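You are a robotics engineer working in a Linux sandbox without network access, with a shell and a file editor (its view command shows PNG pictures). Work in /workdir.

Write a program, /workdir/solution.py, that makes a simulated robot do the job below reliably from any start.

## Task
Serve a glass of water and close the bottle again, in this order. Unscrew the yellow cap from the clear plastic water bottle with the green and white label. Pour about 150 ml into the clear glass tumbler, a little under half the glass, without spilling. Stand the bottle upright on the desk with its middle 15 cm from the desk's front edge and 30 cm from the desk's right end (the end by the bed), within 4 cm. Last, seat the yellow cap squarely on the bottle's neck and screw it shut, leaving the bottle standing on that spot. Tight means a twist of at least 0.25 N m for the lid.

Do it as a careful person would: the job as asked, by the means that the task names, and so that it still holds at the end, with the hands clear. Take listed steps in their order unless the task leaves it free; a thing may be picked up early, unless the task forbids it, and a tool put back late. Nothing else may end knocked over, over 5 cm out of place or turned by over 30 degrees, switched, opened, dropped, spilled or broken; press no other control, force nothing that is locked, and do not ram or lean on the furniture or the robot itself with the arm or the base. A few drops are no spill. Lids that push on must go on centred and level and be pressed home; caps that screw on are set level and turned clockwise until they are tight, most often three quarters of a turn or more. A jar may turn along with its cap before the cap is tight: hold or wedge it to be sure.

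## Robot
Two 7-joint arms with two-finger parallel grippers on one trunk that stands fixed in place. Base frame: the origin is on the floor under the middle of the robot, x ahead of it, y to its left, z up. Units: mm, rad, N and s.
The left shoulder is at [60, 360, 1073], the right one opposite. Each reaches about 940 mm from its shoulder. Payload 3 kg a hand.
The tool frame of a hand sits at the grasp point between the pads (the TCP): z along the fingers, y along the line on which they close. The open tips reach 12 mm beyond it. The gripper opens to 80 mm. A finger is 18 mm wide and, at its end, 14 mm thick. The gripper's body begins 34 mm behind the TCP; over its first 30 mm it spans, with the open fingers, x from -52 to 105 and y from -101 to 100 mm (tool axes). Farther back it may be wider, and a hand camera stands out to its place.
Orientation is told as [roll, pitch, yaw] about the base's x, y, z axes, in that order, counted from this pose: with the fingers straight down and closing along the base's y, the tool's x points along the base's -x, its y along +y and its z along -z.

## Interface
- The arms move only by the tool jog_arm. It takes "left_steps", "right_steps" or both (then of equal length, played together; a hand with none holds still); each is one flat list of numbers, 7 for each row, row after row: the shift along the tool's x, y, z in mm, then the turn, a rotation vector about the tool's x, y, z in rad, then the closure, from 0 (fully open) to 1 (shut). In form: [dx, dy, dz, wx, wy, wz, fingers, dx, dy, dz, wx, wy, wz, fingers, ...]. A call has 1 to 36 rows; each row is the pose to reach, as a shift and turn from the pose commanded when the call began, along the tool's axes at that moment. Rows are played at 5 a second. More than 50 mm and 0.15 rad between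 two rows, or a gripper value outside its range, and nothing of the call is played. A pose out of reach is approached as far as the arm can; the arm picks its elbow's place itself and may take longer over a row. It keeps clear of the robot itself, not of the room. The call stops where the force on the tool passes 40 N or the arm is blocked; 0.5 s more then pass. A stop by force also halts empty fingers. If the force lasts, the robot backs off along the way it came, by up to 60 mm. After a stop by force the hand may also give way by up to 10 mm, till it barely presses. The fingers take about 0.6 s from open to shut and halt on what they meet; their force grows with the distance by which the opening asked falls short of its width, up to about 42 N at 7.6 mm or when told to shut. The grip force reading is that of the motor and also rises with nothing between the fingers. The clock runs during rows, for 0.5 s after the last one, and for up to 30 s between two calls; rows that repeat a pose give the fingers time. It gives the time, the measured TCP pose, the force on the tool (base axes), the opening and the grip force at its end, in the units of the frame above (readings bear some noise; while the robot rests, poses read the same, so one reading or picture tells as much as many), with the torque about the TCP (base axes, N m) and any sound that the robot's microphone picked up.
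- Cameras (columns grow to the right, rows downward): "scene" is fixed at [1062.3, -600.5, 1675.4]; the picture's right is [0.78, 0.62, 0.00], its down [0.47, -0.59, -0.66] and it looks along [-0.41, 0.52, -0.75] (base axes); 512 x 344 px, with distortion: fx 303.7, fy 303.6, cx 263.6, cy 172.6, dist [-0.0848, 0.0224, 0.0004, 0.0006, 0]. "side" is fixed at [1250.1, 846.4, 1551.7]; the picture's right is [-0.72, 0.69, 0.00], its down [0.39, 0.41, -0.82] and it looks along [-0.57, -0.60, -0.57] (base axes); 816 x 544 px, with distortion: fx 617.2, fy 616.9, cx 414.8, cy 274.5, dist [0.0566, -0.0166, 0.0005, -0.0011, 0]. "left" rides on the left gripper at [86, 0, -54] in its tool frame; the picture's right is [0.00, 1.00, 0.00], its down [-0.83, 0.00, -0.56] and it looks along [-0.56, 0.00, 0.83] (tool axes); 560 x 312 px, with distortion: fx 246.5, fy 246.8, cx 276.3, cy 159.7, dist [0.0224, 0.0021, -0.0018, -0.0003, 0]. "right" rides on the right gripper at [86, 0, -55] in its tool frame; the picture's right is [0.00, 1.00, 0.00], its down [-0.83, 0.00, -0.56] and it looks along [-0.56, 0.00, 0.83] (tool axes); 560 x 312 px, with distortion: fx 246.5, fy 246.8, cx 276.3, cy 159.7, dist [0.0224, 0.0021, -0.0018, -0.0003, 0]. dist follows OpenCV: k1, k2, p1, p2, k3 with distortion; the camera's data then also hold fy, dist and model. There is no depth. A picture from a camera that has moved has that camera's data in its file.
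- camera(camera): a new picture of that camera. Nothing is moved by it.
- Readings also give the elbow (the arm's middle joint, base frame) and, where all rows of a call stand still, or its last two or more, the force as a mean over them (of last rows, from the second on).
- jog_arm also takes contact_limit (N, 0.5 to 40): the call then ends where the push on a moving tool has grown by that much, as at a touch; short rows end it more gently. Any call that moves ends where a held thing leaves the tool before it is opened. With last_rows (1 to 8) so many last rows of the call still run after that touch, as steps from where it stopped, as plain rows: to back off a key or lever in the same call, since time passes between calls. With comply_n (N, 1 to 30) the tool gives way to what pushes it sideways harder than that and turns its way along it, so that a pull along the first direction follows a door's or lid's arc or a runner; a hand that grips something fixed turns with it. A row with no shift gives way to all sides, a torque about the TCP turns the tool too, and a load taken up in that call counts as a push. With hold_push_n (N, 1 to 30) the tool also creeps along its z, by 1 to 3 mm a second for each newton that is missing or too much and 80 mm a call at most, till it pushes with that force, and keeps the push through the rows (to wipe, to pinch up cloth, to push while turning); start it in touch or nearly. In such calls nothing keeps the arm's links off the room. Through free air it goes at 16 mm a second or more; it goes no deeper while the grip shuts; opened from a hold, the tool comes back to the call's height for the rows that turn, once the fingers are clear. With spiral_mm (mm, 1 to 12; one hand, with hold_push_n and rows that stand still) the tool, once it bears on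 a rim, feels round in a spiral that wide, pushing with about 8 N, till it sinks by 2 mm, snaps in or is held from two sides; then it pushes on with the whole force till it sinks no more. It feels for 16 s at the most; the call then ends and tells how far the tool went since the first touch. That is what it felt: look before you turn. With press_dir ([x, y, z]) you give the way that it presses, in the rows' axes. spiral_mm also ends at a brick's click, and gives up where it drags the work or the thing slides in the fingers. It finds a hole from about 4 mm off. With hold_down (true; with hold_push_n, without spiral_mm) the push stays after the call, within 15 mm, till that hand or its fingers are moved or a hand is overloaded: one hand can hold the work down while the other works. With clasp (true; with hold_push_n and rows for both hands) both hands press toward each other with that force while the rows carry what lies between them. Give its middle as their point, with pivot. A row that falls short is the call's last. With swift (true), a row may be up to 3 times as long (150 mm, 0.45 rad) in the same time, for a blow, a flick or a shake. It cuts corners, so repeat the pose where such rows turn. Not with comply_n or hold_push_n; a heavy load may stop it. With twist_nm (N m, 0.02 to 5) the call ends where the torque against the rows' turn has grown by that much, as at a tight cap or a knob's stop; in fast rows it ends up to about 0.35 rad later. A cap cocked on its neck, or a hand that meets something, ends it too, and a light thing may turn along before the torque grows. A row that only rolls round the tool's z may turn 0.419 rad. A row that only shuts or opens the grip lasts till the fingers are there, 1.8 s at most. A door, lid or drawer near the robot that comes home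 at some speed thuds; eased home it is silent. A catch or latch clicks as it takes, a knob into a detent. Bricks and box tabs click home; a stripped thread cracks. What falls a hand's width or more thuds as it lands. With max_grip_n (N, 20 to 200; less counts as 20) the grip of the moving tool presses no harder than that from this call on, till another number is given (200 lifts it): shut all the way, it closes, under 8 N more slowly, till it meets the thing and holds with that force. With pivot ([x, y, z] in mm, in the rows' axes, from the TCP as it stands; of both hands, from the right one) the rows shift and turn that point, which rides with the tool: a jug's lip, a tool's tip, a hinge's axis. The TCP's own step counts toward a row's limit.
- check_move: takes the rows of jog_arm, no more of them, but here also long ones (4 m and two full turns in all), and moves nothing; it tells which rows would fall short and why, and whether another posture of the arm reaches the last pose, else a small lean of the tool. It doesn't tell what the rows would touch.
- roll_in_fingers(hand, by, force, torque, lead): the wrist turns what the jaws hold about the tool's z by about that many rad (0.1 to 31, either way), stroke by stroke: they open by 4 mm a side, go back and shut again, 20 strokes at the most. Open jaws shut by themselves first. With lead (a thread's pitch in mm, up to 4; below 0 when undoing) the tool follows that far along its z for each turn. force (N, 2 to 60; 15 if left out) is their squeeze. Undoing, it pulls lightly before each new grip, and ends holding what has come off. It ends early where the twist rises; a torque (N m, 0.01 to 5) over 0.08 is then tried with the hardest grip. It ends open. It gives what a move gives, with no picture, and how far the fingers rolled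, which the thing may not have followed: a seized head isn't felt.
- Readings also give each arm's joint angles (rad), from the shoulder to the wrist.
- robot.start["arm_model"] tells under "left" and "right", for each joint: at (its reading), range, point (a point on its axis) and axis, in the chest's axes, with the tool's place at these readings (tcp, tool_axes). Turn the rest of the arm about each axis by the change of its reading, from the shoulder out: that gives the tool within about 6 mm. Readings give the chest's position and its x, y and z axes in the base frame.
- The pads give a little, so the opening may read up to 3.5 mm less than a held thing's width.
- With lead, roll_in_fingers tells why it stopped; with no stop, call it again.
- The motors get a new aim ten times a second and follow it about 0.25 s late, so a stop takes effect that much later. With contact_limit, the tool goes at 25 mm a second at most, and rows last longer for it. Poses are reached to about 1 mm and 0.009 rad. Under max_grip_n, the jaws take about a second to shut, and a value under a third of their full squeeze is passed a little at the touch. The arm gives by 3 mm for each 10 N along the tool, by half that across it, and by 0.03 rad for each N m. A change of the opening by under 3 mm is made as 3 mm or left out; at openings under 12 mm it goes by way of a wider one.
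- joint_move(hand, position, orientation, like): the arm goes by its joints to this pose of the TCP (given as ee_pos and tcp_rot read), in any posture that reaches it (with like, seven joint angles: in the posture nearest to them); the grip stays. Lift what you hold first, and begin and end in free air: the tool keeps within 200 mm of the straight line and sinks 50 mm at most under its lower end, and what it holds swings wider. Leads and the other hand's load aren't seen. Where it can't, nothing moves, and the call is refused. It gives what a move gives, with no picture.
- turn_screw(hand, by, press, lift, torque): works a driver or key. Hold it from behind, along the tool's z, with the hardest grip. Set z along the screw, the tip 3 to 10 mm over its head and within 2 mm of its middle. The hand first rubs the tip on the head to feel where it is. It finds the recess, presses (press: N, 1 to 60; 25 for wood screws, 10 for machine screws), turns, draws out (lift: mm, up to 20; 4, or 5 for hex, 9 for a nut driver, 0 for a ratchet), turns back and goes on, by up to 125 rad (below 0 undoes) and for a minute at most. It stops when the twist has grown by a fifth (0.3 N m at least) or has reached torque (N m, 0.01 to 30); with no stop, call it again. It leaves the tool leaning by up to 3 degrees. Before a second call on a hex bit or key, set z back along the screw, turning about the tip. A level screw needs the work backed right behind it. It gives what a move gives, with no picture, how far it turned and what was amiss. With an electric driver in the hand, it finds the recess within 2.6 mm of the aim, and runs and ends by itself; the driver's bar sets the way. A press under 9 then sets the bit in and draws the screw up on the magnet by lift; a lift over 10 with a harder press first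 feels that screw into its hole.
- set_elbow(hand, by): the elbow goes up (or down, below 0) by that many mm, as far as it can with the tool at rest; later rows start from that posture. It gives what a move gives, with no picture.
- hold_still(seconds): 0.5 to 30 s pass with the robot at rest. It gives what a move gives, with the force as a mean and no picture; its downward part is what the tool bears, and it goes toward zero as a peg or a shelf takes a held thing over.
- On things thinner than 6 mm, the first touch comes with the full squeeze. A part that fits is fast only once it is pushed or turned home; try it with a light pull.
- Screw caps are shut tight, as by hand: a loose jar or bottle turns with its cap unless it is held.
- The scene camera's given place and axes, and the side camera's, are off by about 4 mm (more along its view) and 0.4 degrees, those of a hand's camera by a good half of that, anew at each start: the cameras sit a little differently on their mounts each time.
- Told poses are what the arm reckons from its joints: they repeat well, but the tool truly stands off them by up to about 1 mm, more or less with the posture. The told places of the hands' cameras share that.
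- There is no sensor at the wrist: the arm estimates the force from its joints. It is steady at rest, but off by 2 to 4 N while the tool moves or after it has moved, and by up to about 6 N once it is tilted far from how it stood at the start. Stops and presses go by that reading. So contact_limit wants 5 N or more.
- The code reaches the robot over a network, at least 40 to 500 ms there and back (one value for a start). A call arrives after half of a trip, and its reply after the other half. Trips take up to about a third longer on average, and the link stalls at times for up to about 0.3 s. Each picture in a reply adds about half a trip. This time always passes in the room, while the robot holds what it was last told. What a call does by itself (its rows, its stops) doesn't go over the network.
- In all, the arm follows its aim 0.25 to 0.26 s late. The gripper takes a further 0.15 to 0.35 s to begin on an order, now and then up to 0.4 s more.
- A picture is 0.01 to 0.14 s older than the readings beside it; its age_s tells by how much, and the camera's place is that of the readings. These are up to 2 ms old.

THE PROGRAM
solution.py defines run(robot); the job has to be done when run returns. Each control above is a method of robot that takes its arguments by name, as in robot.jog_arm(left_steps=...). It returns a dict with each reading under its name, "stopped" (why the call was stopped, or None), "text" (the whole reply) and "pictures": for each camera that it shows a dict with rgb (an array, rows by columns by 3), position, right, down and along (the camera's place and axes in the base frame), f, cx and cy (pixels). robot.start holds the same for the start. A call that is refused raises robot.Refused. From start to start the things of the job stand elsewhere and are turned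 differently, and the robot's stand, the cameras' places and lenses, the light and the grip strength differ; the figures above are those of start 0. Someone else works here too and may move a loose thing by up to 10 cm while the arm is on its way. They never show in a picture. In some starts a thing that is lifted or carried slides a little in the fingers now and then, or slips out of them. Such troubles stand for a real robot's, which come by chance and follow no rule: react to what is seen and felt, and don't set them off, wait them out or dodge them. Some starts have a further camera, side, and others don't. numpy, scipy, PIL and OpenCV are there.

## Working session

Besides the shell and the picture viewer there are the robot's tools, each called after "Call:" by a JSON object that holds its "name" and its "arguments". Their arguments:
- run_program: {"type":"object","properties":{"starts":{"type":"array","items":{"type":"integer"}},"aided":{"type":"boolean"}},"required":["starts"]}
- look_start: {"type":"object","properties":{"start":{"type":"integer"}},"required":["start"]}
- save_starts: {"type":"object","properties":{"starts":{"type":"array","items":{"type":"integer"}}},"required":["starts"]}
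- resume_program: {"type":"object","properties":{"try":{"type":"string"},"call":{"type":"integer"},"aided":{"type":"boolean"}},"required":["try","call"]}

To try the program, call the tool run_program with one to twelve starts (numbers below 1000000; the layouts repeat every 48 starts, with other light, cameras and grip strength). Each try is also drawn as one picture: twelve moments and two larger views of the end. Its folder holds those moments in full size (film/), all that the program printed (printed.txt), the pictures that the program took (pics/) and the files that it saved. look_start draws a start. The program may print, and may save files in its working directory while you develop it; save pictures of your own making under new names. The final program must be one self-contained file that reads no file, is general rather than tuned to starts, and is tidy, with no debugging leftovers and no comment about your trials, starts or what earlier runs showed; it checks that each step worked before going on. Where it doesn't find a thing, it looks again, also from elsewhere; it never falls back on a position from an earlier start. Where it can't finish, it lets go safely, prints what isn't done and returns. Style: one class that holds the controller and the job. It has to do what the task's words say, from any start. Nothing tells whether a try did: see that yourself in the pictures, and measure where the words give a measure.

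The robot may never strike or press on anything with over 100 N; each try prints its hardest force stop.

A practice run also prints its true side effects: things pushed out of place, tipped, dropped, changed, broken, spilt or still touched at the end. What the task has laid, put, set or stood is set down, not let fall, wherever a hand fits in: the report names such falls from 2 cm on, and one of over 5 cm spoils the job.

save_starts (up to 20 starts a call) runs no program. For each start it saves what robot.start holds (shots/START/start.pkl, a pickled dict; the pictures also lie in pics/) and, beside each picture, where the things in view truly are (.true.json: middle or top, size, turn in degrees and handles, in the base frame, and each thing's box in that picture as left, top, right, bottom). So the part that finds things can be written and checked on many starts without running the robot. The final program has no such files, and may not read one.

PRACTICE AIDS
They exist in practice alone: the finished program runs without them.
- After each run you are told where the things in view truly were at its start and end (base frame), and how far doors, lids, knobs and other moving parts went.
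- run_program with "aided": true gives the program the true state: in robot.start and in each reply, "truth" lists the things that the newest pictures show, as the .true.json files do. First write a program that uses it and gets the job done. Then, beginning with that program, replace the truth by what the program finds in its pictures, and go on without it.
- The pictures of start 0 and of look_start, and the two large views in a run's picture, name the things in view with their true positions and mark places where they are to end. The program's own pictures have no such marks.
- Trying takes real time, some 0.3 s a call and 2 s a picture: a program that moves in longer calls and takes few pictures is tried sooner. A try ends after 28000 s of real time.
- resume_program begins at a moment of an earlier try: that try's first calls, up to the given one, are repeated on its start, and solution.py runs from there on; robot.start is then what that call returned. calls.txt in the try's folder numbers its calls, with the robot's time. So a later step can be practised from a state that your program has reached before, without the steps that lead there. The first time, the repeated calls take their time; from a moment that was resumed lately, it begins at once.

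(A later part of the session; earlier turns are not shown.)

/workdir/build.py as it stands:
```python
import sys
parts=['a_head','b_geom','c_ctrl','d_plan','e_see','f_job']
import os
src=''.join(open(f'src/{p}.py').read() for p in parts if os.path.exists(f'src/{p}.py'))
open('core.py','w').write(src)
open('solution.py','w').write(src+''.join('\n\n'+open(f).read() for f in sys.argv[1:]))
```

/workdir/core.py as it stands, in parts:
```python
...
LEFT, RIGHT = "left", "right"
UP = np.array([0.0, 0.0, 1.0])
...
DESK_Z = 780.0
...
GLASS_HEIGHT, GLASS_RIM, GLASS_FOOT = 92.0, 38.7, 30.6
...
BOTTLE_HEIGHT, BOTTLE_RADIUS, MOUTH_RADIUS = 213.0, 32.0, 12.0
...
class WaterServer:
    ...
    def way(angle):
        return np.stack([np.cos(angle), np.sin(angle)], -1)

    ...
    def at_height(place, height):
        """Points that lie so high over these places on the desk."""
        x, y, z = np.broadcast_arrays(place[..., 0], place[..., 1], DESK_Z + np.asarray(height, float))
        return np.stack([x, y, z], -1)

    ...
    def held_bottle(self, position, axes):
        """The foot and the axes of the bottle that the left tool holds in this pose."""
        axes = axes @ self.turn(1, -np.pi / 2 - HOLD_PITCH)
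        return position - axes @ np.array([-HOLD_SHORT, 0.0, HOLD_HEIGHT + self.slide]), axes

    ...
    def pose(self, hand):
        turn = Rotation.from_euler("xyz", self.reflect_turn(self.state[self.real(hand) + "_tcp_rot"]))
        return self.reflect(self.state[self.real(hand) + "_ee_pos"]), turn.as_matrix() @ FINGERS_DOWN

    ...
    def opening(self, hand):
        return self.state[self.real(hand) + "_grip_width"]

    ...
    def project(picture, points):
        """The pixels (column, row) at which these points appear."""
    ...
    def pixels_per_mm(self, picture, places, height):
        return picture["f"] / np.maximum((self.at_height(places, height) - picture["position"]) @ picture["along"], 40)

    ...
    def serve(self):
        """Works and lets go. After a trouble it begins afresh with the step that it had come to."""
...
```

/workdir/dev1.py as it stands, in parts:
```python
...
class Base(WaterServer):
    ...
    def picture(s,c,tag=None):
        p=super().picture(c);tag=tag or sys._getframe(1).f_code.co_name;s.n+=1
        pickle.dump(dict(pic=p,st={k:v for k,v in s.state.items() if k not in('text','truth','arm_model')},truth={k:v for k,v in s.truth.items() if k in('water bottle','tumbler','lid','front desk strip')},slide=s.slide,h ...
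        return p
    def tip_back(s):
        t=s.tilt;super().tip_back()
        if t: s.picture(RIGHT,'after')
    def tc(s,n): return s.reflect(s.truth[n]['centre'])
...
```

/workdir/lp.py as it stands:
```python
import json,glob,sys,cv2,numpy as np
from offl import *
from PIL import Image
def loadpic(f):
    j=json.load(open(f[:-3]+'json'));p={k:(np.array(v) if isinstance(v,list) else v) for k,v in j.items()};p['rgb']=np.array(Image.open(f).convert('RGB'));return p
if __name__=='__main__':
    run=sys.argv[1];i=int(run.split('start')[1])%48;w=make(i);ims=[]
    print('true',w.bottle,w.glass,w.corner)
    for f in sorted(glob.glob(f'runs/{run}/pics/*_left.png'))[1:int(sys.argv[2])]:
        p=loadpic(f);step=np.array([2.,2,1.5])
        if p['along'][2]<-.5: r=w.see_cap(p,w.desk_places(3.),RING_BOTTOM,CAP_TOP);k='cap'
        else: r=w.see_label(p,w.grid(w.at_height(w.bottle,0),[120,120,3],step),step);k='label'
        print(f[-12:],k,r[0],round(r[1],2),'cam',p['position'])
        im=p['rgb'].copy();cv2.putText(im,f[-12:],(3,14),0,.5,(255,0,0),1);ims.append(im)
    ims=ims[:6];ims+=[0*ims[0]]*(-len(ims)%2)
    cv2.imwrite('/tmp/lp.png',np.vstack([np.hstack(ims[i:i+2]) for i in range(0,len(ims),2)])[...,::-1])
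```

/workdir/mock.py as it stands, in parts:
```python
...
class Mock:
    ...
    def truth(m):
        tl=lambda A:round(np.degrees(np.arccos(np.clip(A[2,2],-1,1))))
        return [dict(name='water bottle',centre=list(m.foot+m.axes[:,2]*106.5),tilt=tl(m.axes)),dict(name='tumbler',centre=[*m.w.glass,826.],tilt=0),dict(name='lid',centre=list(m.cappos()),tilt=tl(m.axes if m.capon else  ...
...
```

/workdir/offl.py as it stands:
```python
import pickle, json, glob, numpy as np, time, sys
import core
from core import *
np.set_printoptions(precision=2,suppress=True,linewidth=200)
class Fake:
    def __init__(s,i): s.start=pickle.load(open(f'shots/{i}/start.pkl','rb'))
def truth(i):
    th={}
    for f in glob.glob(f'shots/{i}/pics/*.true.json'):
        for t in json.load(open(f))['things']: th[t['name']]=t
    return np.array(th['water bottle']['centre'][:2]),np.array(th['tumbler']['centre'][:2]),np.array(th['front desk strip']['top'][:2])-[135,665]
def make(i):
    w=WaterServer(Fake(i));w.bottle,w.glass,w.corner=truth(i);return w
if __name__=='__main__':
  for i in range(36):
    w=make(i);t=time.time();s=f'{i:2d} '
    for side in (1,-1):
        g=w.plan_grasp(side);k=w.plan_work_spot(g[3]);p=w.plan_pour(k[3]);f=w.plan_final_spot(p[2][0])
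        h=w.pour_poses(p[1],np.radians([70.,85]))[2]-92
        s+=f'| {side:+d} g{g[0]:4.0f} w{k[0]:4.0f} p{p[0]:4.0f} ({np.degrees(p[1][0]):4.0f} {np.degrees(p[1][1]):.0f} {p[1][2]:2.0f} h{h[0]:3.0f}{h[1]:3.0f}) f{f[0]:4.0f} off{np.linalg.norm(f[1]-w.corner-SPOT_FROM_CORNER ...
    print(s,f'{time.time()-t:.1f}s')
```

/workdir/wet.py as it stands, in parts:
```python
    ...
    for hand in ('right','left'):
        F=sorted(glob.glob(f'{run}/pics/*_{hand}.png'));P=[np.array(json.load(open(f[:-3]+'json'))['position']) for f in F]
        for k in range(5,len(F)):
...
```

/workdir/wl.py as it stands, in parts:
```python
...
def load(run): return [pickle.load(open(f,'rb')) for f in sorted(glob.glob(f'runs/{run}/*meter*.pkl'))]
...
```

View /tmp/af.png

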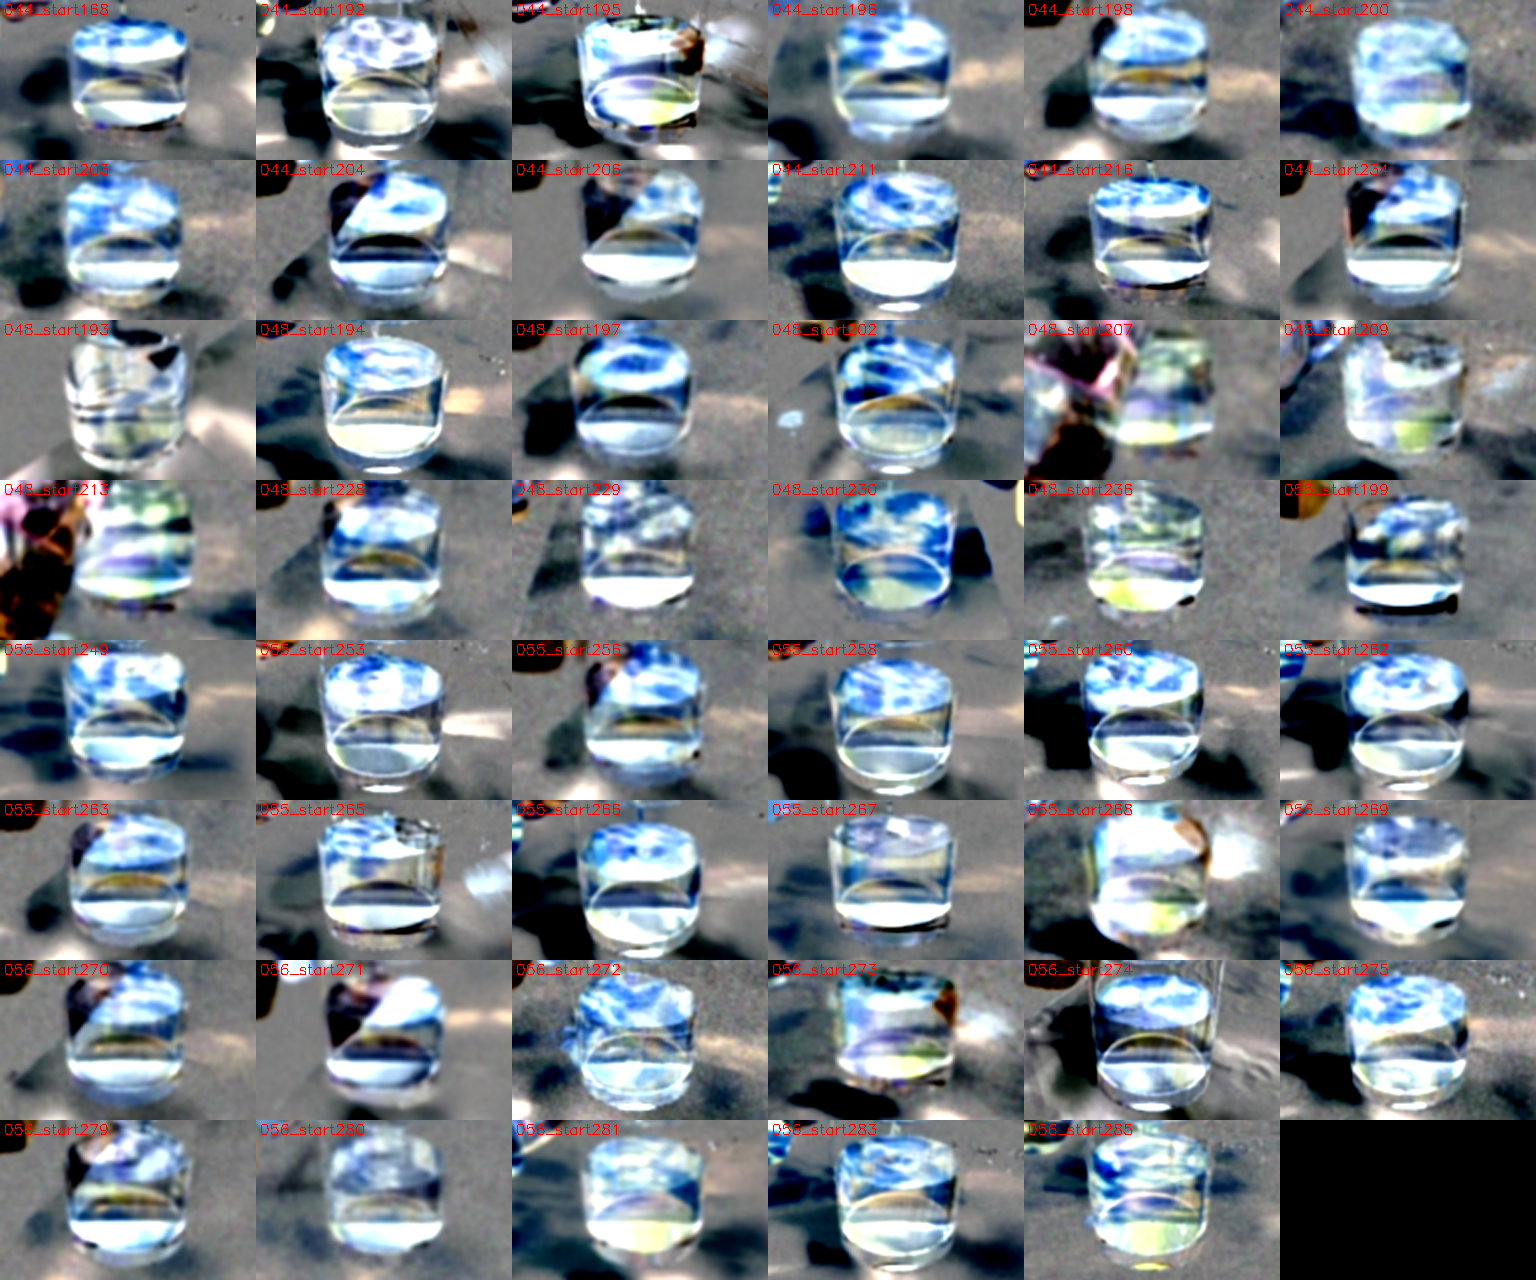

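```bash
cd /workdir && cat > ons.py <<'EOF'
from lp import *
rows=[]
for run in sys.argv[1:]:
    run,k0=run.split(':');k0=int(k0);run='runs/'+run
    i=int(run.split('start')[1])%48;w=make(i);g=w.glass.copy()
    for hand in ('right','left'):
        F=sorted(glob.glob(f'{run}/pics/*_{hand}.png'));P=[np.array(json.load(open(f[:-3]+'json'))['position']) for f in F]
        for k in range(5,len(F)):
            if all(np.linalg.norm(P[k]-P[k-j])<1 for j in range(1,6)):
                j=k
                while np.linalg.norm(P[j-1]-P[k])<1: j-=1
                best=F[j:k+1]
    print(run,len(best),loadpic(best[0])['position'],g)
    T=[]
    for f in best[k0:k0+6]:
        p=loadpic(f);u,v=w.project(p,w.at_height(g,80)).astype(int);k=w.pixels_per_mm(p,g,80);a,b=int(75*k),int(105*k)
        im=cv2.resize(np.ascontiguousarray(np.pad(p['rgb'],((150,150),(150,150),(0,0)))[v+150-b:v+150+b,u+150-a:u+150+a][::-1,::-1]),(300,420),interpolation=cv2.INTER_CUBIC)
        im=(255*(im/255.)**0.7).astype(np.uint8);cv2.putText(im,run[9:]+' '+f.split('/')[-1][:3],(3,14),0,.5,(255,0,0),1);T.append(im)
    T+=[0*T[0]]*(6-len(T));rows.append(np.hstack(T))
cv2.imwrite('/tmp/af.png',np.vstack(rows)[...,::-1])
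EOF
python3 ons.py 048_start202:8 056_start272:12 056_start285:8
```

```text
runs/048_start202 21 [ 808.8 -219.3  934.6] [727. -17.]
runs/056_start272 26 [795.4 -88.1 934.8] [715. 112.]
runs/056_start285 18 [ 704.8 -166.8  934.9] [789.  32.]
```

View /tmp/af.png

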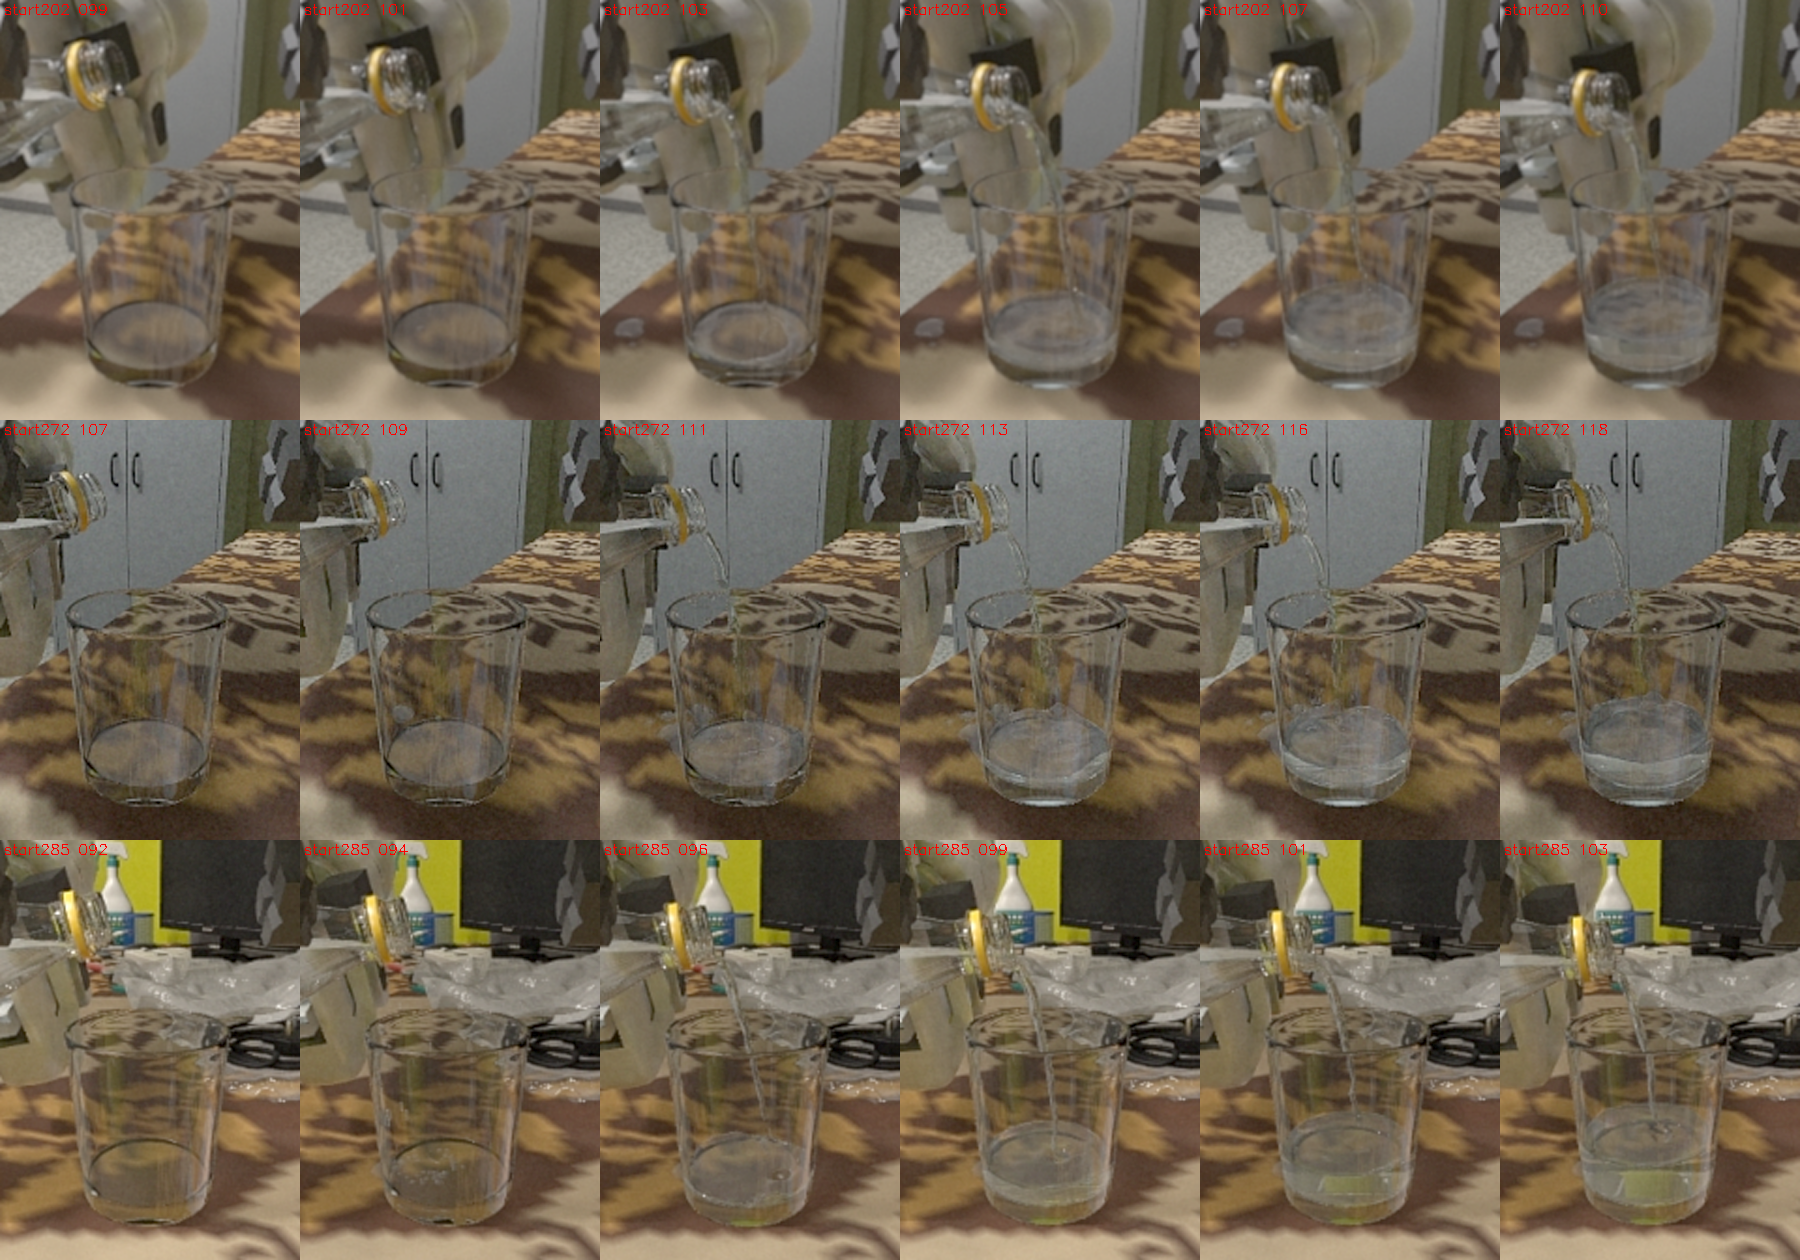

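```bash
cd /workdir && cat > dev_lip.py <<'EOF'
class Stop(Exception): pass
class Lip(Traced):
    def water_level(s,*a):
        r=super().water_level(*a)
        f,A=s.held_bottle(*s.pose(LEFT));h,veer,aside=s.pour_plan
        u=np.append(s.way(h+veer),0);v=np.append(s.way(h+veer+np.pi/2),0);M=np.array([u,v,UP])
        lip=f+A@np.append(MOUTH_RADIUS*s.way(veer),BOTTLE_HEIGHT);g=np.append(s.tc('tumbler')[:2],DESK_Z+GLASS_HEIGHT)
        T=s.truth['water bottle']
        print(f"t {s.state['t']} tilt {np.degrees(s.tilt):.1f} true {T['tilt']} centre err {M@(s.tc('water bottle')-f-106.5*A[:,2])} lip {M@(lip-g)} glass err {M@(np.append(s.glass,g[2])-g)} slide {s.slide:.1f} poured {s.poured:.0f} open {s.opening(LEFT)}")
        return r
    def meter(s):
        print('plan',np.degrees(s.pour_plan[:2]),s.pour_plan[2],'first',s.first_hold,s.truth['water bottle'])
        super().meter();print(s.truth['water bottle']);s.picture(LEFT);s.tip_back();raise Stop
def run(robot):
    try: Lip(robot).serve()
    except Stop: pass
EOF
tail -5 dev1.py | cut -c1-200; python3 build.py dev1.py dev_lip.py
```

```text
    for e in (0.3,0.45,0.65):
        if s.go_to_view(s.glass,50,e,190): s.picture(RIGHT,'final');break
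def run(robot):
    try: s=Traced(robot);s.serve();print('end',s.steps_done,round(s.poured),s.level);close_look(s)
    except Exception: log(traceback.format_exc());print(traceback.format_exc()[-300:])
```

Call:
{"name": "run_program", "arguments": {"starts": [272,285,202,249], "aided": true}}

```text
start 272: the program ran to its end; ended at 145 s after 112 calls; force stops 0; side effects: water is still touched; picture: runs/057_start272/film.png
truly, at the start (base frame, mm): water bottle middle [728.0, 312.0, 886.0], turned 113.0 degrees; tumbler middle [715.0, 112.0, 826.0], turned 57.0 degrees; front desk strip top [705.0, 235.0, 780.0], turned -90.0 degrees; lid middle [728.0, 312.0, 990.0], turned 113.0 degrees
truly, at the end (base frame, mm): water bottle middle [613.0, 61.0, 907.0], turned 80.0 degrees; tumbler middle [715.0, 112.0, 826.0], turned 57.0 degrees; front desk strip top [705.0, 235.0, 780.0], turned -90.0 degrees; video lead middle [1007.0, 54.0, 784.0]; lower blue folder cover middle [1024.0, -63.0, 796.0], turned to -0.0 degrees (shut 0.0, open 178.0); lower blue folder middle [1023.0, -63.0, 794.0], turned -86.0 degrees; bottom paper sheet middle [1038.0, 13.0, 805.0], its own corners [[926.0, 103.0, 794.0], [939.0, -92.0, 795.0], [1150.0, -78.0, 816.0], [1136.0, 118.0, 815.0]], 100% lying open; top paper sheet middle [1039.0, 14.0, 806.0], its own corners [[924.0, 101.0, 794.0], [944.0, -94.0, 796.0], [1154.0, -72.0, 817.0], [1133.0, 123.0, 815.0]], 100% lying open; middle paper sheet middle [1040.0, 15.0, 806.0], its own corners [[922.0, 98.0, 794.0], [948.0, -96.0, 797.0], [1158.0, -67.0, 817.0], [1131.0, 127.0, 815.0]], 100% lying open; upper blue folder cover middle [1039.0, -56.0, 801.0], turned to -0.0 degrees (shut 0.0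, open 178.0); upper blue folder middle [1038.0, -56.0, 799.0], turned -86.0 degrees; near lead plug middle [959.0, 233.0, 800.0], turned 35.0 degrees; crumpled plastic bag middle [946.0, 238.0, 784.0], its own corners [[859.0, 340.0, 787.0], [869.0, 152.0, 780.0], [1030.0, 134.0, 781.0], [1028.0, 333.0, 780.0]], 80% lying open; near power lead middle [936.0, 253.0, 786.0]; yellow folder cover middle [1071.0, -53.0, 807.0], turned to -0.0 degrees (shut 0.0, open 178.0); yellow folder middle [1070.0, -53.0, 805.0], turned -84.0 degrees
truly, parts that move: lower blue folder cover turns from 0 (shut) to 178 (open) degrees: -0 at the start, -0 to -0 on the way, -0 at the end; upper blue folder cover turns from 0 (shut) to 178 (open) degrees: -0 at the start, -0 to -0 on the way, -0 at the end; socket one switch turns from -11 (shut) to 11 (open) degrees: -11 at the start, -11 to -11 on the way, -11 at the end; yellow folder cover turns from 0 (shut) to 178 (open) degrees: -0 at the start, -0 to -0 on the way, -0 at the end
.22  6.55  1.18] lip [-13.93  -0.39  53.78] glass err [-1.75 -0.41  0.  ] slide 3.4 poured 0 open 58.6
t 125.5 tilt 72.0 true 72 centre err [0.03 6.32 1.04] lip [-14.27  -0.11  49.85] glass err [-1.75 -0.41  0.  ] slide 3.4 poured 0 open 58.6
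t 126.6 tilt 74.0 true 74 centre err [0.14 6.78 0.96] lip [-13.89  -0.45  47.29] glass err [-1.75 -0.41  0.  ] slide 3.4 poured 0 open 58.6
t 127.6 tilt 76.0 true 76 centre err [0.23 7.16 1.78] lip [-13.35  -0.77  42.38] glass err [-1.75 -0.41  0.  ] slide 3.4 poured 0 open 58.6
t 128.6 tilt 78.0 true 78 centre err [0.33 6.58 1.38] lip [-14.03   0.01  39.4 ] glass err [-1.75 -0.41  0.  ] slide 3.4 poured 0 open 58.6
t 129.6 tilt 80.1 true 80 centre err [0.2  6.64 1.53] lip [-13.55  -0.16  34.92] glass err [-1.75 -0.41  0.  ] slide 3.4 poured 0 open 58.6
t 130.7 tilt 80.4 true 81 centre err [0.11 6.86 1.71] lip [-13.39  -0.35  34.44] glass err [-1.75 -0.41  0.  ] slide 3.4 poured 25 open 58.6
t 131.7 tilt 81.6 true 81 centre err [0.49 6.89 1.44] lip [-13.71  -0.43  32.36] glass err [-1.75 -0.41  0.  ] slide 3.4 poured 29 open 58.6
t 132.7 tilt 82.4 true 82 centre err [0.73 6.81 0.92] lip [-13.91  -0.19  30.33] glass err [-1.75 -0.41  0.  ] slide 3.4 poured 40 open 58.6
t 133.7 tilt 83.1 true 83 centre err [0.73 6.6  1.86] lip [-13.9   -1.13  29.37] glass err [-1.75 -0.41  0.  ] slide 3.4 poured 53 open 58.6
t 134.8 tilt 83.9 true 84 centre err [0.41 6.41 1.24] lip [-13.79  -0.25  27.69] glass err [-1.75 -0.41  0.  ] slide 3.4 poured 65 open 58.6
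t 135.9 tilt 84.8 true 85 centre err [0.33 6.96 1.87] lip [-13.51  -0.59  26.07] glass err [-1.75 -0.41  0.  ] slide 3.4 poured 77 open 58.6
t 137.0 tilt 85.5 true 86 centre err [1.33 7.09 1.33] lip [-14.56  -0.62  24.57] glass err [-1.75 -0.41  0.  ] slide 3.4 poured 94 open 58.6
t 138.0 tilt 86.4 true 86 centre err [0.48 6.9  1.64] lip [-13.55   0.62  23.23] glass err [-1.75 -0.41  0.  ] slide 3.4 poured 106 open 58.6
t 139.0 tilt 86.6 true 86 centre err [1.01 6.82 1.31] lip [-13.35  -0.62  21.95] glass err [-1.75 -0.41  0.  ] slide 3.4 poured 120 open 58.6
t 140.1 tilt 86.5 true 86 centre err [0.92 6.85 1.7 ] lip [-14.22  -0.53  22.64] glass err [-1.75 -0.41  0.  ] slide 3.4 poured 134 open 58.6
t 141.1 tilt 86.5 true 86 centre err [0.93 6.95 0.75] lip [-13.25  -0.84  22.8 ] glass err [-1.75 -0.41  0.  ] slide 3.4 poured 142 open 58.6
{'name': 'water bottle', 'centre': [597.0, 93.0, 901.0], 'size': [64.0, 64.0, 213.0], 'yaw': 100.0, 'tilt': 86, 'foot_top_z': [853.0, 950.0]}

start 285: the program ran to its end; ended at 178 s after 98 calls; force stops 0; side effects: water is still touched; picture: runs/057_start285/film.png
truly, at the start (base frame, mm): water bottle middle [702.0, 161.0, 886.0], turned 4.0 degrees; tumbler middle [789.0, 32.0, 826.0], turned 18.0 degrees; front desk strip top [755.0, 185.0, 780.0], turned -90.0 degrees; lid middle [702.0, 161.0, 990.0], turned 4.0 degrees
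truly, at the end (base frame, mm): water bottle middle [695.0, -36.0, 906.0], turned 9.0 degrees; tumbler middle [789.0, 32.0, 826.0], turned 18.0 degrees; front desk strip top [755.0, 185.0, 780.0], turned -90.0 degrees; lid middle [756.0, -356.0, 786.0], turned -24.0 degrees; lower blue folder cover middle [1074.0, -113.0, 796.0], turned to -0.0 degrees (shut 0.0, open 178.0); lower blue folder middle [1073.0, -113.0, 794.0], turned -86.0 degrees; pink rag middle [969.0, -367.0, 788.0], its own corners [[887.0, -301.0, 781.0], [935.0, -423.0, 781.0], [1046.0, -442.0, 785.0], [1047.0, -290.0, 781.0]], 46% lying open; upper blue folder cover middle [1089.0, -106.0, 801.0], turned to -0.0 degrees (shut 0.0, open 178.0); upper blue folder middle [1088.0, -106.0, 799.0], turned -86.0 degrees; video lead middle [1057.0, 4.0, 784.0]; bottom paper sheet middle [1088.0, -37.0, 805.0], its own corners [[976.0, 53.0, 794.0], [989.0, -142.0, 795.0], [1200.0, -128.0, 816.0], [1186.0, 68.0, 815.0]], 100% lying open; top paper sheet middle [1089.0, -36.0, 806.0], its own corners [[974.0, 51.0, 794.0], [994.0, -144.0, 796.0], [1204.0, -122.0, 817.0], [1183.0, 73.0, 815.0]], 100% lying open; middle paper sheet middle [1090.0, -35.0, 806.0], its own corners [[972.0, 48.0, 794.0], [998.0, -146.0, 797.0], [1207.0, -117.0, 817.0], [1181.0, 77.0, 815.0]], 100% lying open; yellow folder cover middle [1121.0, -103.0, 807.0], turned to -0.0 degrees (shut 0.0, open 178.0); yellow folder middle [1120.0, -103.0, 805.0], turned -84.0 degrees; keyboard cord middle [1138.0, -230.0, 789.0]
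truly, parts that move: lower blue folder cover turns from 0 (shut) to 178 (open) degrees: -0 at the start, -0 to -0 on the way, -0 at the end; upper blue folder cover turns from 0 (shut) to 178 (open) degrees: -0 at the start, -0 to -0 on the way, -0 at the end; yellow folder cover turns from 0 (shut) to 178 (open) degrees: -0 at the start, -0 to -0 on the way, -0 at the end; number pad zero key slides from 0 (shut) to 3 (open) mm: -0 at the start, -0 to -0 on the way, -0 at the end; right key slides from 0 (shut) to 3 (open) mm: -0 at the start, -0 to -0 on the way, -0 at the end; down key slides from 0 (shut) to 3 (open) mm: -0 at the start, -0 to -0 on the way, -0 at the end; number pad dot key slides from 0 (shut) to 3 (open) mm: -0 at the start, -0 to -0 on the way, -0 at the end; left key slides from 0 (shut) to 3 (open) mm: -0 at the start, -0 to -0 on the way, -0 at the end
glass err [-1.54  1.06  0.  ] slide 0.0 poured 0 open 58.0
t 141.9 tilt 64.0 true 64 centre err [-0.74  0.42 -1.  ] lip [-13.5    0.71  64.95] glass err [-1.54  1.06  0.  ] slide 0.0 poured 0 open 58.0
t 143.9 tilt 66.0 true 66 centre err [-0.45  0.02 -0.6 ] lip [-13.85   0.84  60.54] glass err [-1.54  1.06  0.  ] slide 0.0 poured 0 open 58.0
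t 145.8 tilt 68.0 true 68 centre err [-0.37  0.65 -0.98] lip [-13.81   0.69  57.8 ] glass err [-1.54  1.06  0.  ] slide 0.0 poured 0 open 58.0
t 147.7 tilt 70.0 true 70 centre err [ 0.25 -0.03 -0.42] lip [-13.58   1.62  53.99] glass err [-1.54  1.06  0.  ] slide 0.0 poured 0 open 58.0
t 149.7 tilt 72.0 true 72 centre err [ 0.03 -0.44 -0.7 ] lip [-13.02   1.3   49.07] glass err [-1.54  1.06  0.  ] slide 0.0 poured 0 open 58.0
t 151.7 tilt 74.0 true 74 centre err [-0.08 -0.48 -0.84] lip [-13.56   1.19  45.14] glass err [-1.54  1.06  0.  ] slide 0.0 poured 0 open 58.0
t 153.7 tilt 76.0 true 76 centre err [-0.77  0.33 -1.16] lip [-13.18   1.15  42.17] glass err [-1.54  1.06  0.  ] slide 0.0 poured 0 open 58.0
t 155.7 tilt 78.0 true 78 centre err [ 0.44  0.26 -1.81] lip [-14.03   0.22  38.71] glass err [-1.54  1.06  0.  ] slide 0.0 poured 0 open 58.0
t 157.6 tilt 80.1 true 80 centre err [ 0.46  0.73 -1.14] lip [-13.89   1.47  34.62] glass err [-1.54  1.06  0.  ] slide 0.0 poured 4 open 58.0
t 159.6 tilt 81.2 true 81 centre err [ 0.14  0.19 -1.26] lip [-13.25   1.36  31.43] glass err [-1.54  1.06  0.  ] slide 0.0 poured 24 open 58.0
t 161.5 tilt 82.5 true 82 centre err [-0.57  0.56 -1.12] lip [-13.3    0.57  30.83] glass err [-1.54  1.06  0.  ] slide 0.0 poured 44 open 58.0
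t 163.7 tilt 83.7 true 84 centre err [-0.24 -0.32 -1.02] lip [-13.4    1.27  25.92] glass err [-1.54  1.06  0.  ] slide 0.0 poured 61 open 58.0
t 165.7 tilt 85.0 true 85 centre err [-0.05  0.68 -1.15] lip [-13.81   1.05  25.59] glass err [-1.54  1.06  0.  ] slide 0.0 poured 84 open 58.0
t 167.7 tilt 86.2 true 86 centre err [-0.63  0.63 -1.31] lip [-13.31   0.94  22.44] glass err [-1.54  1.06  0.  ] slide 0.0 poured 107 open 58.0
t 169.7 tilt 86.4 true 86 centre err [-0.49  0.68 -1.22] lip [-13.45   0.99  22.33] glass err [-1.54  1.06  0.  ] slide 0.0 poured 129 open 58.0
t 171.6 tilt 86.4 true 87 centre err [-0.05  0.59 -1.9 ] lip [-13.32   1.9   22.62] glass err [-1.54  1.06  0.  ] slide 0.0 poured 145 open 58.0
{'name': 'water bottle', 'centre': [691.0, -38.0, 898.0], 'size': [64.0, 64.0, 213.0], 'yaw': -47.0, 'tilt': 87, 'foot_top_z': [849.0, 948.0]}

start 202: the program ran to its end; ended at 148 s after 110 calls; force stops 0; side effects: water is still touched; picture: runs/057_start202/film.png
truly, at the start (base frame, mm): water bottle middle [833.0, 30.0, 886.0], turned 178.0 degrees; tumbler middle [727.0, -17.0, 826.0], turned 49.0 degrees; front desk strip top [755.0, 135.0, 780.0], turned -90.0 degrees; lid middle [833.0, 30.0, 990.0], turned 178.0 degrees
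truly, at the end (base frame, mm): water bottle middle [658.0, -110.0, 909.0], turned 177.0 degrees; tumbler middle [727.0, -17.0, 826.0], turned 49.0 degrees; front desk strip top [755.0, 135.0, 780.0], turned -90.0 degrees; lid middle [751.0, -417.0, 786.0], turned 156.0 degrees; video lead middle [1057.0, -46.0, 784.0]; lower blue folder cover middle [1074.0, -162.0, 796.0], turned to -0.0 degrees (shut 0.0, open 178.0); lower blue folder middle [1073.0, -163.0, 794.0], turned -86.0 degrees; bottom paper sheet middle [1088.0, -87.0, 805.0], its own corners [[976.0, 4.0, 794.0], [989.0, -192.0, 795.0], [1200.0, -178.0, 816.0], [1186.0, 18.0, 815.0]], 100% lying open; top paper sheet middle [1089.0, -85.0, 806.0], its own corners [[974.0, 1.0, 794.0], [994.0, -194.0, 796.0], [1204.0, -172.0, 817.0], [1183.0, 23.0, 815.0]], 100% lying open; middle paper sheet middle [1090.0, -85.0, 806.0], its own corners [[972.0, -2.0, 794.0], [998.0, -196.0, 797.0], [1208.0, -167.0, 817.0], [1181.0, 27.0, 815.0]], 100% lying open; upper blue folder cover middle [1089.0, -155.0, 801.0], turned to -0.0 degrees (shut 0.0, open 178.0); upper blue folder middle [1088.0, -156.0, 799.0], turned -86.0 degrees; yellow folder cover middle [1121.0, -153.0, 807.0], turned to -0.0 degrees (shut 0.0, open 178.0); yellow folder middle [1120.0, -153.0, 805.0], turned -84.0 degrees; crumpled plastic bag middle [996.0, 138.0, 784.0], its own corners [[909.0, 241.0, 787.0], [919.0, 52.0, 780.0], [1080.0, 34.0, 781.0], [1078.0, 234.0, 780.0]], 80% lying open; near lead plug middle [1009.0, 133.0, 800.0], turned 35.0 degrees
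truly, parts that move: lower blue folder cover turns from 0 (shut) to 178 (open) degrees: -0 at the start, -0 to -0 on the way, -0 at the end; upper blue folder cover turns from 0 (shut) to 178 (open) degrees: -0 at the start, -0 to -0 on the way, -0 at the end; yellow folder cover turns from 0 (shut) to 178 (open) degrees: -0 at the start, -0 to -0 on the way, -0 at the end; number pad zero key slides from 0 (shut) to 3 (open) mm: -0 at the start, -0 to -0 on the way, -0 at the end; right key slides from 0 (shut) to 3 (open) mm: -0 at the start, -0 to -0 on the way, -0 at the end; down key slides from 0 (shut) to 3 (open) mm: -0 at the start, -0 to -0 on the way, -0 at the end; left key slides from 0 (shut) to 3 (open) mm: -0 at the start, -0 to -0 on the way, -0 at the end; right ctrl key slides from 0 (shut) to 3 (open) mm: -0 at the start, -0 to -0 on the way, -0 at the end
ass err [-1.39 -2.79  0.  ] slide 1.5 poured 0 open 58.0
t 128.1 tilt 70.0 true 69 centre err [ 2.05 -2.37 -0.14] lip [-14.52  -3.39  53.49] glass err [-1.39 -2.79  0.  ] slide 1.5 poured 0 open 58.0
t 129.1 tilt 72.0 true 72 centre err [ 1.76 -2.37  0.23] lip [-11.96  -2.78  50.88] glass err [-1.39 -2.79  0.  ] slide 1.5 poured 0 open 58.0
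t 130.1 tilt 74.0 true 73 centre err [ 1.36 -1.93 -0.04] lip [-14.12  -2.27  45.97] glass err [-1.39 -2.79  0.  ] slide 1.5 poured 0 open 58.0
t 131.2 tilt 76.0 true 76 centre err [ 1.62 -2.44 -0.32] lip [-13.23  -3.58  41.91] glass err [-1.39 -2.79  0.  ] slide 1.5 poured 0 open 58.0
t 132.2 tilt 78.0 true 77 centre err [ 2.34 -2.27 -0.74] lip [-13.2   -2.91  39.35] glass err [-1.39 -2.79  0.  ] slide 1.5 poured 0 open 58.0
t 133.3 tilt 80.1 true 80 centre err [ 2.03 -2.24 -0.9 ] lip [-13.47  -2.53  34.27] glass err [-1.39 -2.79  0.  ] slide 1.5 poured 0 open 58.0
t 134.3 tilt 82.1 true 81 centre err [ 1.56 -2.36 -0.43] lip [-14.17  -2.76  31.45] glass err [-1.39 -2.79  0.  ] slide 1.5 poured 4 open 58.0
t 135.3 tilt 82.0 true 81 centre err [ 2.15 -2.52 -0.83] lip [-12.52  -2.52  30.85] glass err [-1.39 -2.79  0.  ] slide 1.5 poured 34 open 58.0
t 136.4 tilt 82.8 true 82 centre err [ 1.84 -2.59 -0.82] lip [-13.51  -2.92  30.61] glass err [-1.39 -2.79  0.  ] slide 1.5 poured 48 open 58.0
t 137.4 tilt 83.7 true 83 centre err [ 1.56 -2.42 -0.58] lip [-13.21  -3.18  27.22] glass err [-1.39 -2.79  0.  ] slide 1.5 poured 56 open 58.0
t 138.5 tilt 84.4 true 84 centre err [ 1.27 -2.17 -1.18] lip [-13.85  -2.99  26.58] glass err [-1.39 -2.79  0.  ] slide 1.5 poured 72 open 58.0
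t 139.5 tilt 85.3 true 85 centre err [ 2.11 -2.04 -0.2 ] lip [-13.    -1.56  24.01] glass err [-1.39 -2.79  0.  ] slide 1.5 poured 85 open 58.0
t 140.6 tilt 86.0 true 86 centre err [ 2.26 -2.12 -0.46] lip [-14.03  -3.4   23.37] glass err [-1.39 -2.79  0.  ] slide 1.5 poured 97 open 57.8
t 141.6 tilt 86.7 true 86 centre err [ 1.98 -2.57 -0.08] lip [-12.46  -2.47  22.37] glass err [-1.39 -2.79  0.  ] slide 1.5 poured 112 open 57.8
t 142.7 tilt 86.7 true 86 centre err [ 1.99 -2.56 -0.72] lip [-13.82  -3.08  21.63] glass err [-1.39 -2.79  0.  ] slide 1.5 poured 127 open 57.8
t 143.8 tilt 86.6 true 86 centre err [ 1.92 -2.42 -0.05] lip [-13.72  -3.2   22.63] glass err [-1.39 -2.79  0.  ] slide 1.5 poured 139 open 57.8
{'name': 'water bottle', 'centre': [621.0, -71.0, 900.0], 'size': [64.0, 64.0, 213.0], 'yaw': 122.0, 'tilt': 86, 'foot_top_z': [849.0, 950.0]}

start 249: the program ran to its end; ended at 197 s after 139 calls; force stops 0; side effects: water is still touched; picture: runs/057_start249/film.png
truly, at the start (base frame, mm): water bottle middle [672.0, 303.0, 886.0], turned 52.0 degrees; tumbler middle [752.0, 64.0, 826.0], turned 17.0 degrees; front desk strip top [755.0, 185.0, 780.0], turned -90.0 degrees; lid middle [672.0, 303.0, 990.0], turned 52.0 degrees
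truly, at the end (base frame, mm): water bottle middle [665.0, -8.0, 907.0], turned 28.0 degrees; tumbler middle [752.0, 64.0, 826.0], turned 17.0 degrees; front desk strip top [755.0, 185.0, 780.0], turned -90.0 degrees; lid middle [751.0, -361.0, 786.0], turned 9.0 degrees; lower blue folder cover middle [1074.0, -112.0, 796.0], turned to -0.0 degrees (shut 0.0, open 178.0); lower blue folder middle [1073.0, -113.0, 794.0], turned -86.0 degrees; video lead middle [1057.0, 4.0, 784.0]; upper blue folder cover middle [1089.0, -105.0, 801.0], turned to -0.0 degrees (shut 0.0, open 178.0); upper blue folder middle [1088.0, -106.0, 799.0], turned -86.0 degrees; pink rag middle [969.0, -367.0, 788.0], its own corners [[887.0, -301.0, 781.0], [935.0, -423.0, 781.0], [1046.0, -442.0, 785.0], [1047.0, -290.0, 781.0]], 46% lying open; bottom paper sheet middle [1088.0, -37.0, 805.0], its own corners [[976.0, 54.0, 794.0], [989.0, -142.0, 795.0], [1200.0, -128.0, 816.0], [1186.0, 68.0, 815.0]], 100% lying open; top paper sheet middle [1089.0, -35.0, 806.0], its own corners [[974.0, 51.0, 794.0], [994.0, -144.0, 796.0], [1204.0, -122.0, 817.0], [1183.0, 73.0, 815.0]], 100% lying open; middle paper sheet middle [1090.0, -35.0, 806.0], its own corners [[972.0, 48.0, 794.0], [998.0, -146.0, 797.0], [1208.0, -117.0, 817.0], [1181.0, 77.0, 815.0]], 100% lying open; yellow folder cover middle [1121.0, -103.0, 807.0], turned to -0.0 degrees (shut 0.0, open 178.0); yellow folder middle [1120.0, -103.0, 805.0], turned -84.0 degrees; near power lead middle [986.0, 204.0, 786.0]
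truly, parts that move: lower blue folder cover turns from 0 (shut) to 178 (open) degrees: -0 at the start, -0 to -0 on the way, -0 at the end; upper blue folder cover turns from 0 (shut) to 178 (open) degrees: -0 at the start, -0 to -0 on the way, -0 at the end; number pad zero key slides from 0 (shut) to 3 (open) mm: -0 at the start, -0 to -0 on the way, -0 at the end; right key slides from 0 (shut) to 3 (open) mm: -0 at the start, -0 to -0 on the way, -0 at the end; number pad dot key slides from 0 (shut) to 3 (open) mm: -0 at the start, -0 to -0 on the way, -0 at the end; down key slides from 0 (shut) to 3 (open) mm: -0 at the start, -0 to -0 on the way, -0 at the end; number pad enter key slides from 0 (shut) to 3 (open) mm: -0 at the start, -0 to -0 on the way, -0 at the end; number pad one key slides from 0 (shut) to 3 (open) mm: -0 at the start, -0 to -0 on the way, -0 at the end
err [ 1.45 -1.53  0.29] lip [-11.25   0.32  62.33] glass err [0.56 1.24 0.  ] slide 1.3 poured 0 open 57.8
t 170.9 tilt 68.0 true 68 centre err [ 1.69 -2.18  0.08] lip [-11.67   1.17  57.71] glass err [0.56 1.24 0.  ] slide 1.3 poured 0 open 57.8
t 172.3 tilt 70.0 true 70 centre err [ 1.88 -1.42 -0.69] lip [-11.32   1.7   53.45] glass err [0.56 1.24 0.  ] slide 1.3 poured 0 open 57.8
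t 173.6 tilt 72.0 true 72 centre err [ 1.3  -2.02 -0.56] lip [-11.86   0.96  50.55] glass err [0.56 1.24 0.  ] slide 1.3 poured 0 open 57.8
t 175.0 tilt 74.0 true 74 centre err [ 1.65 -1.78 -0.06] lip [-10.99   0.88  46.79] glass err [0.56 1.24 0.  ] slide 1.3 poured 0 open 57.8
t 176.3 tilt 76.0 true 76 centre err [ 1.72 -2.15 -0.03] lip [-11.75   1.95  41.42] glass err [0.56 1.24 0.  ] slide 1.3 poured 0 open 57.8
t 177.7 tilt 78.0 true 78 centre err [ 1.53 -2.17 -0.5 ] lip [-11.24   0.72  39.11] glass err [0.56 1.24 0.  ] slide 1.3 poured 0 open 57.8
t 179.0 tilt 80.1 true 80 centre err [ 1.49 -0.81 -0.48] lip [-11.38   1.33  35.09] glass err [0.56 1.24 0.  ] slide 1.3 poured 0 open 57.8
t 180.3 tilt 82.1 true 82 centre err [ 1.65 -2.3  -0.34] lip [-10.86   1.64  29.63] glass err [0.56 1.24 0.  ] slide 1.3 poured 4 open 57.8
t 181.7 tilt 82.3 true 82 centre err [ 1.39 -1.91 -0.3 ] lip [-11.94   0.56  31.15] glass err [0.56 1.24 0.  ] slide 1.3 poured 38 open 57.8
t 183.1 tilt 83.3 true 83 centre err [ 1.61 -1.59 -0.87] lip [-11.3    2.2   28.07] glass err [0.56 1.24 0.  ] slide 1.3 poured 55 open 57.8
t 184.4 tilt 84.3 true 84 centre err [ 1.2  -1.62 -1.  ] lip [-11.7    0.4   27.25] glass err [0.56 1.24 0.  ] slide 1.3 poured 72 open 57.8
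t 185.7 tilt 85.2 true 85 centre err [ 1.16 -1.41 -0.29] lip [-10.91   1.26  24.74] glass err [0.56 1.24 0.  ] slide 1.3 poured 90 open 57.8
t 187.2 tilt 86.1 true 86 centre err [ 2.   -1.23 -0.83] lip [-12.19   1.12  23.31] glass err [0.56 1.24 0.  ] slide 1.3 poured 104 open 57.8
t 188.5 tilt 86.5 true 86 centre err [ 1.73 -2.14 -0.73] lip [-11.06   0.84  22.07] glass err [0.56 1.24 0.  ] slide 1.3 poured 122 open 57.8
t 189.8 tilt 86.5 true 86 centre err [ 1.51 -1.88 -0.9 ] lip [-11.73   1.79  22.66] glass err [0.56 1.24 0.  ] slide 1.3 poured 135 open 57.8
t 191.2 tilt 86.6 true 86 centre err [ 2.02 -2.21 -0.5 ] lip [-10.95   2.61  21.9 ] glass err [0.56 1.24 0.  ] slide 1.3 poured 144 open 57.8
{'name': 'water bottle', 'centre': [646.0, 17.0, 899.0], 'size': [64.0, 64.0, 213.0], 'yaw': 92.0, 'tilt': 86, 'foot_top_z': [856.0, 942.0]}
```

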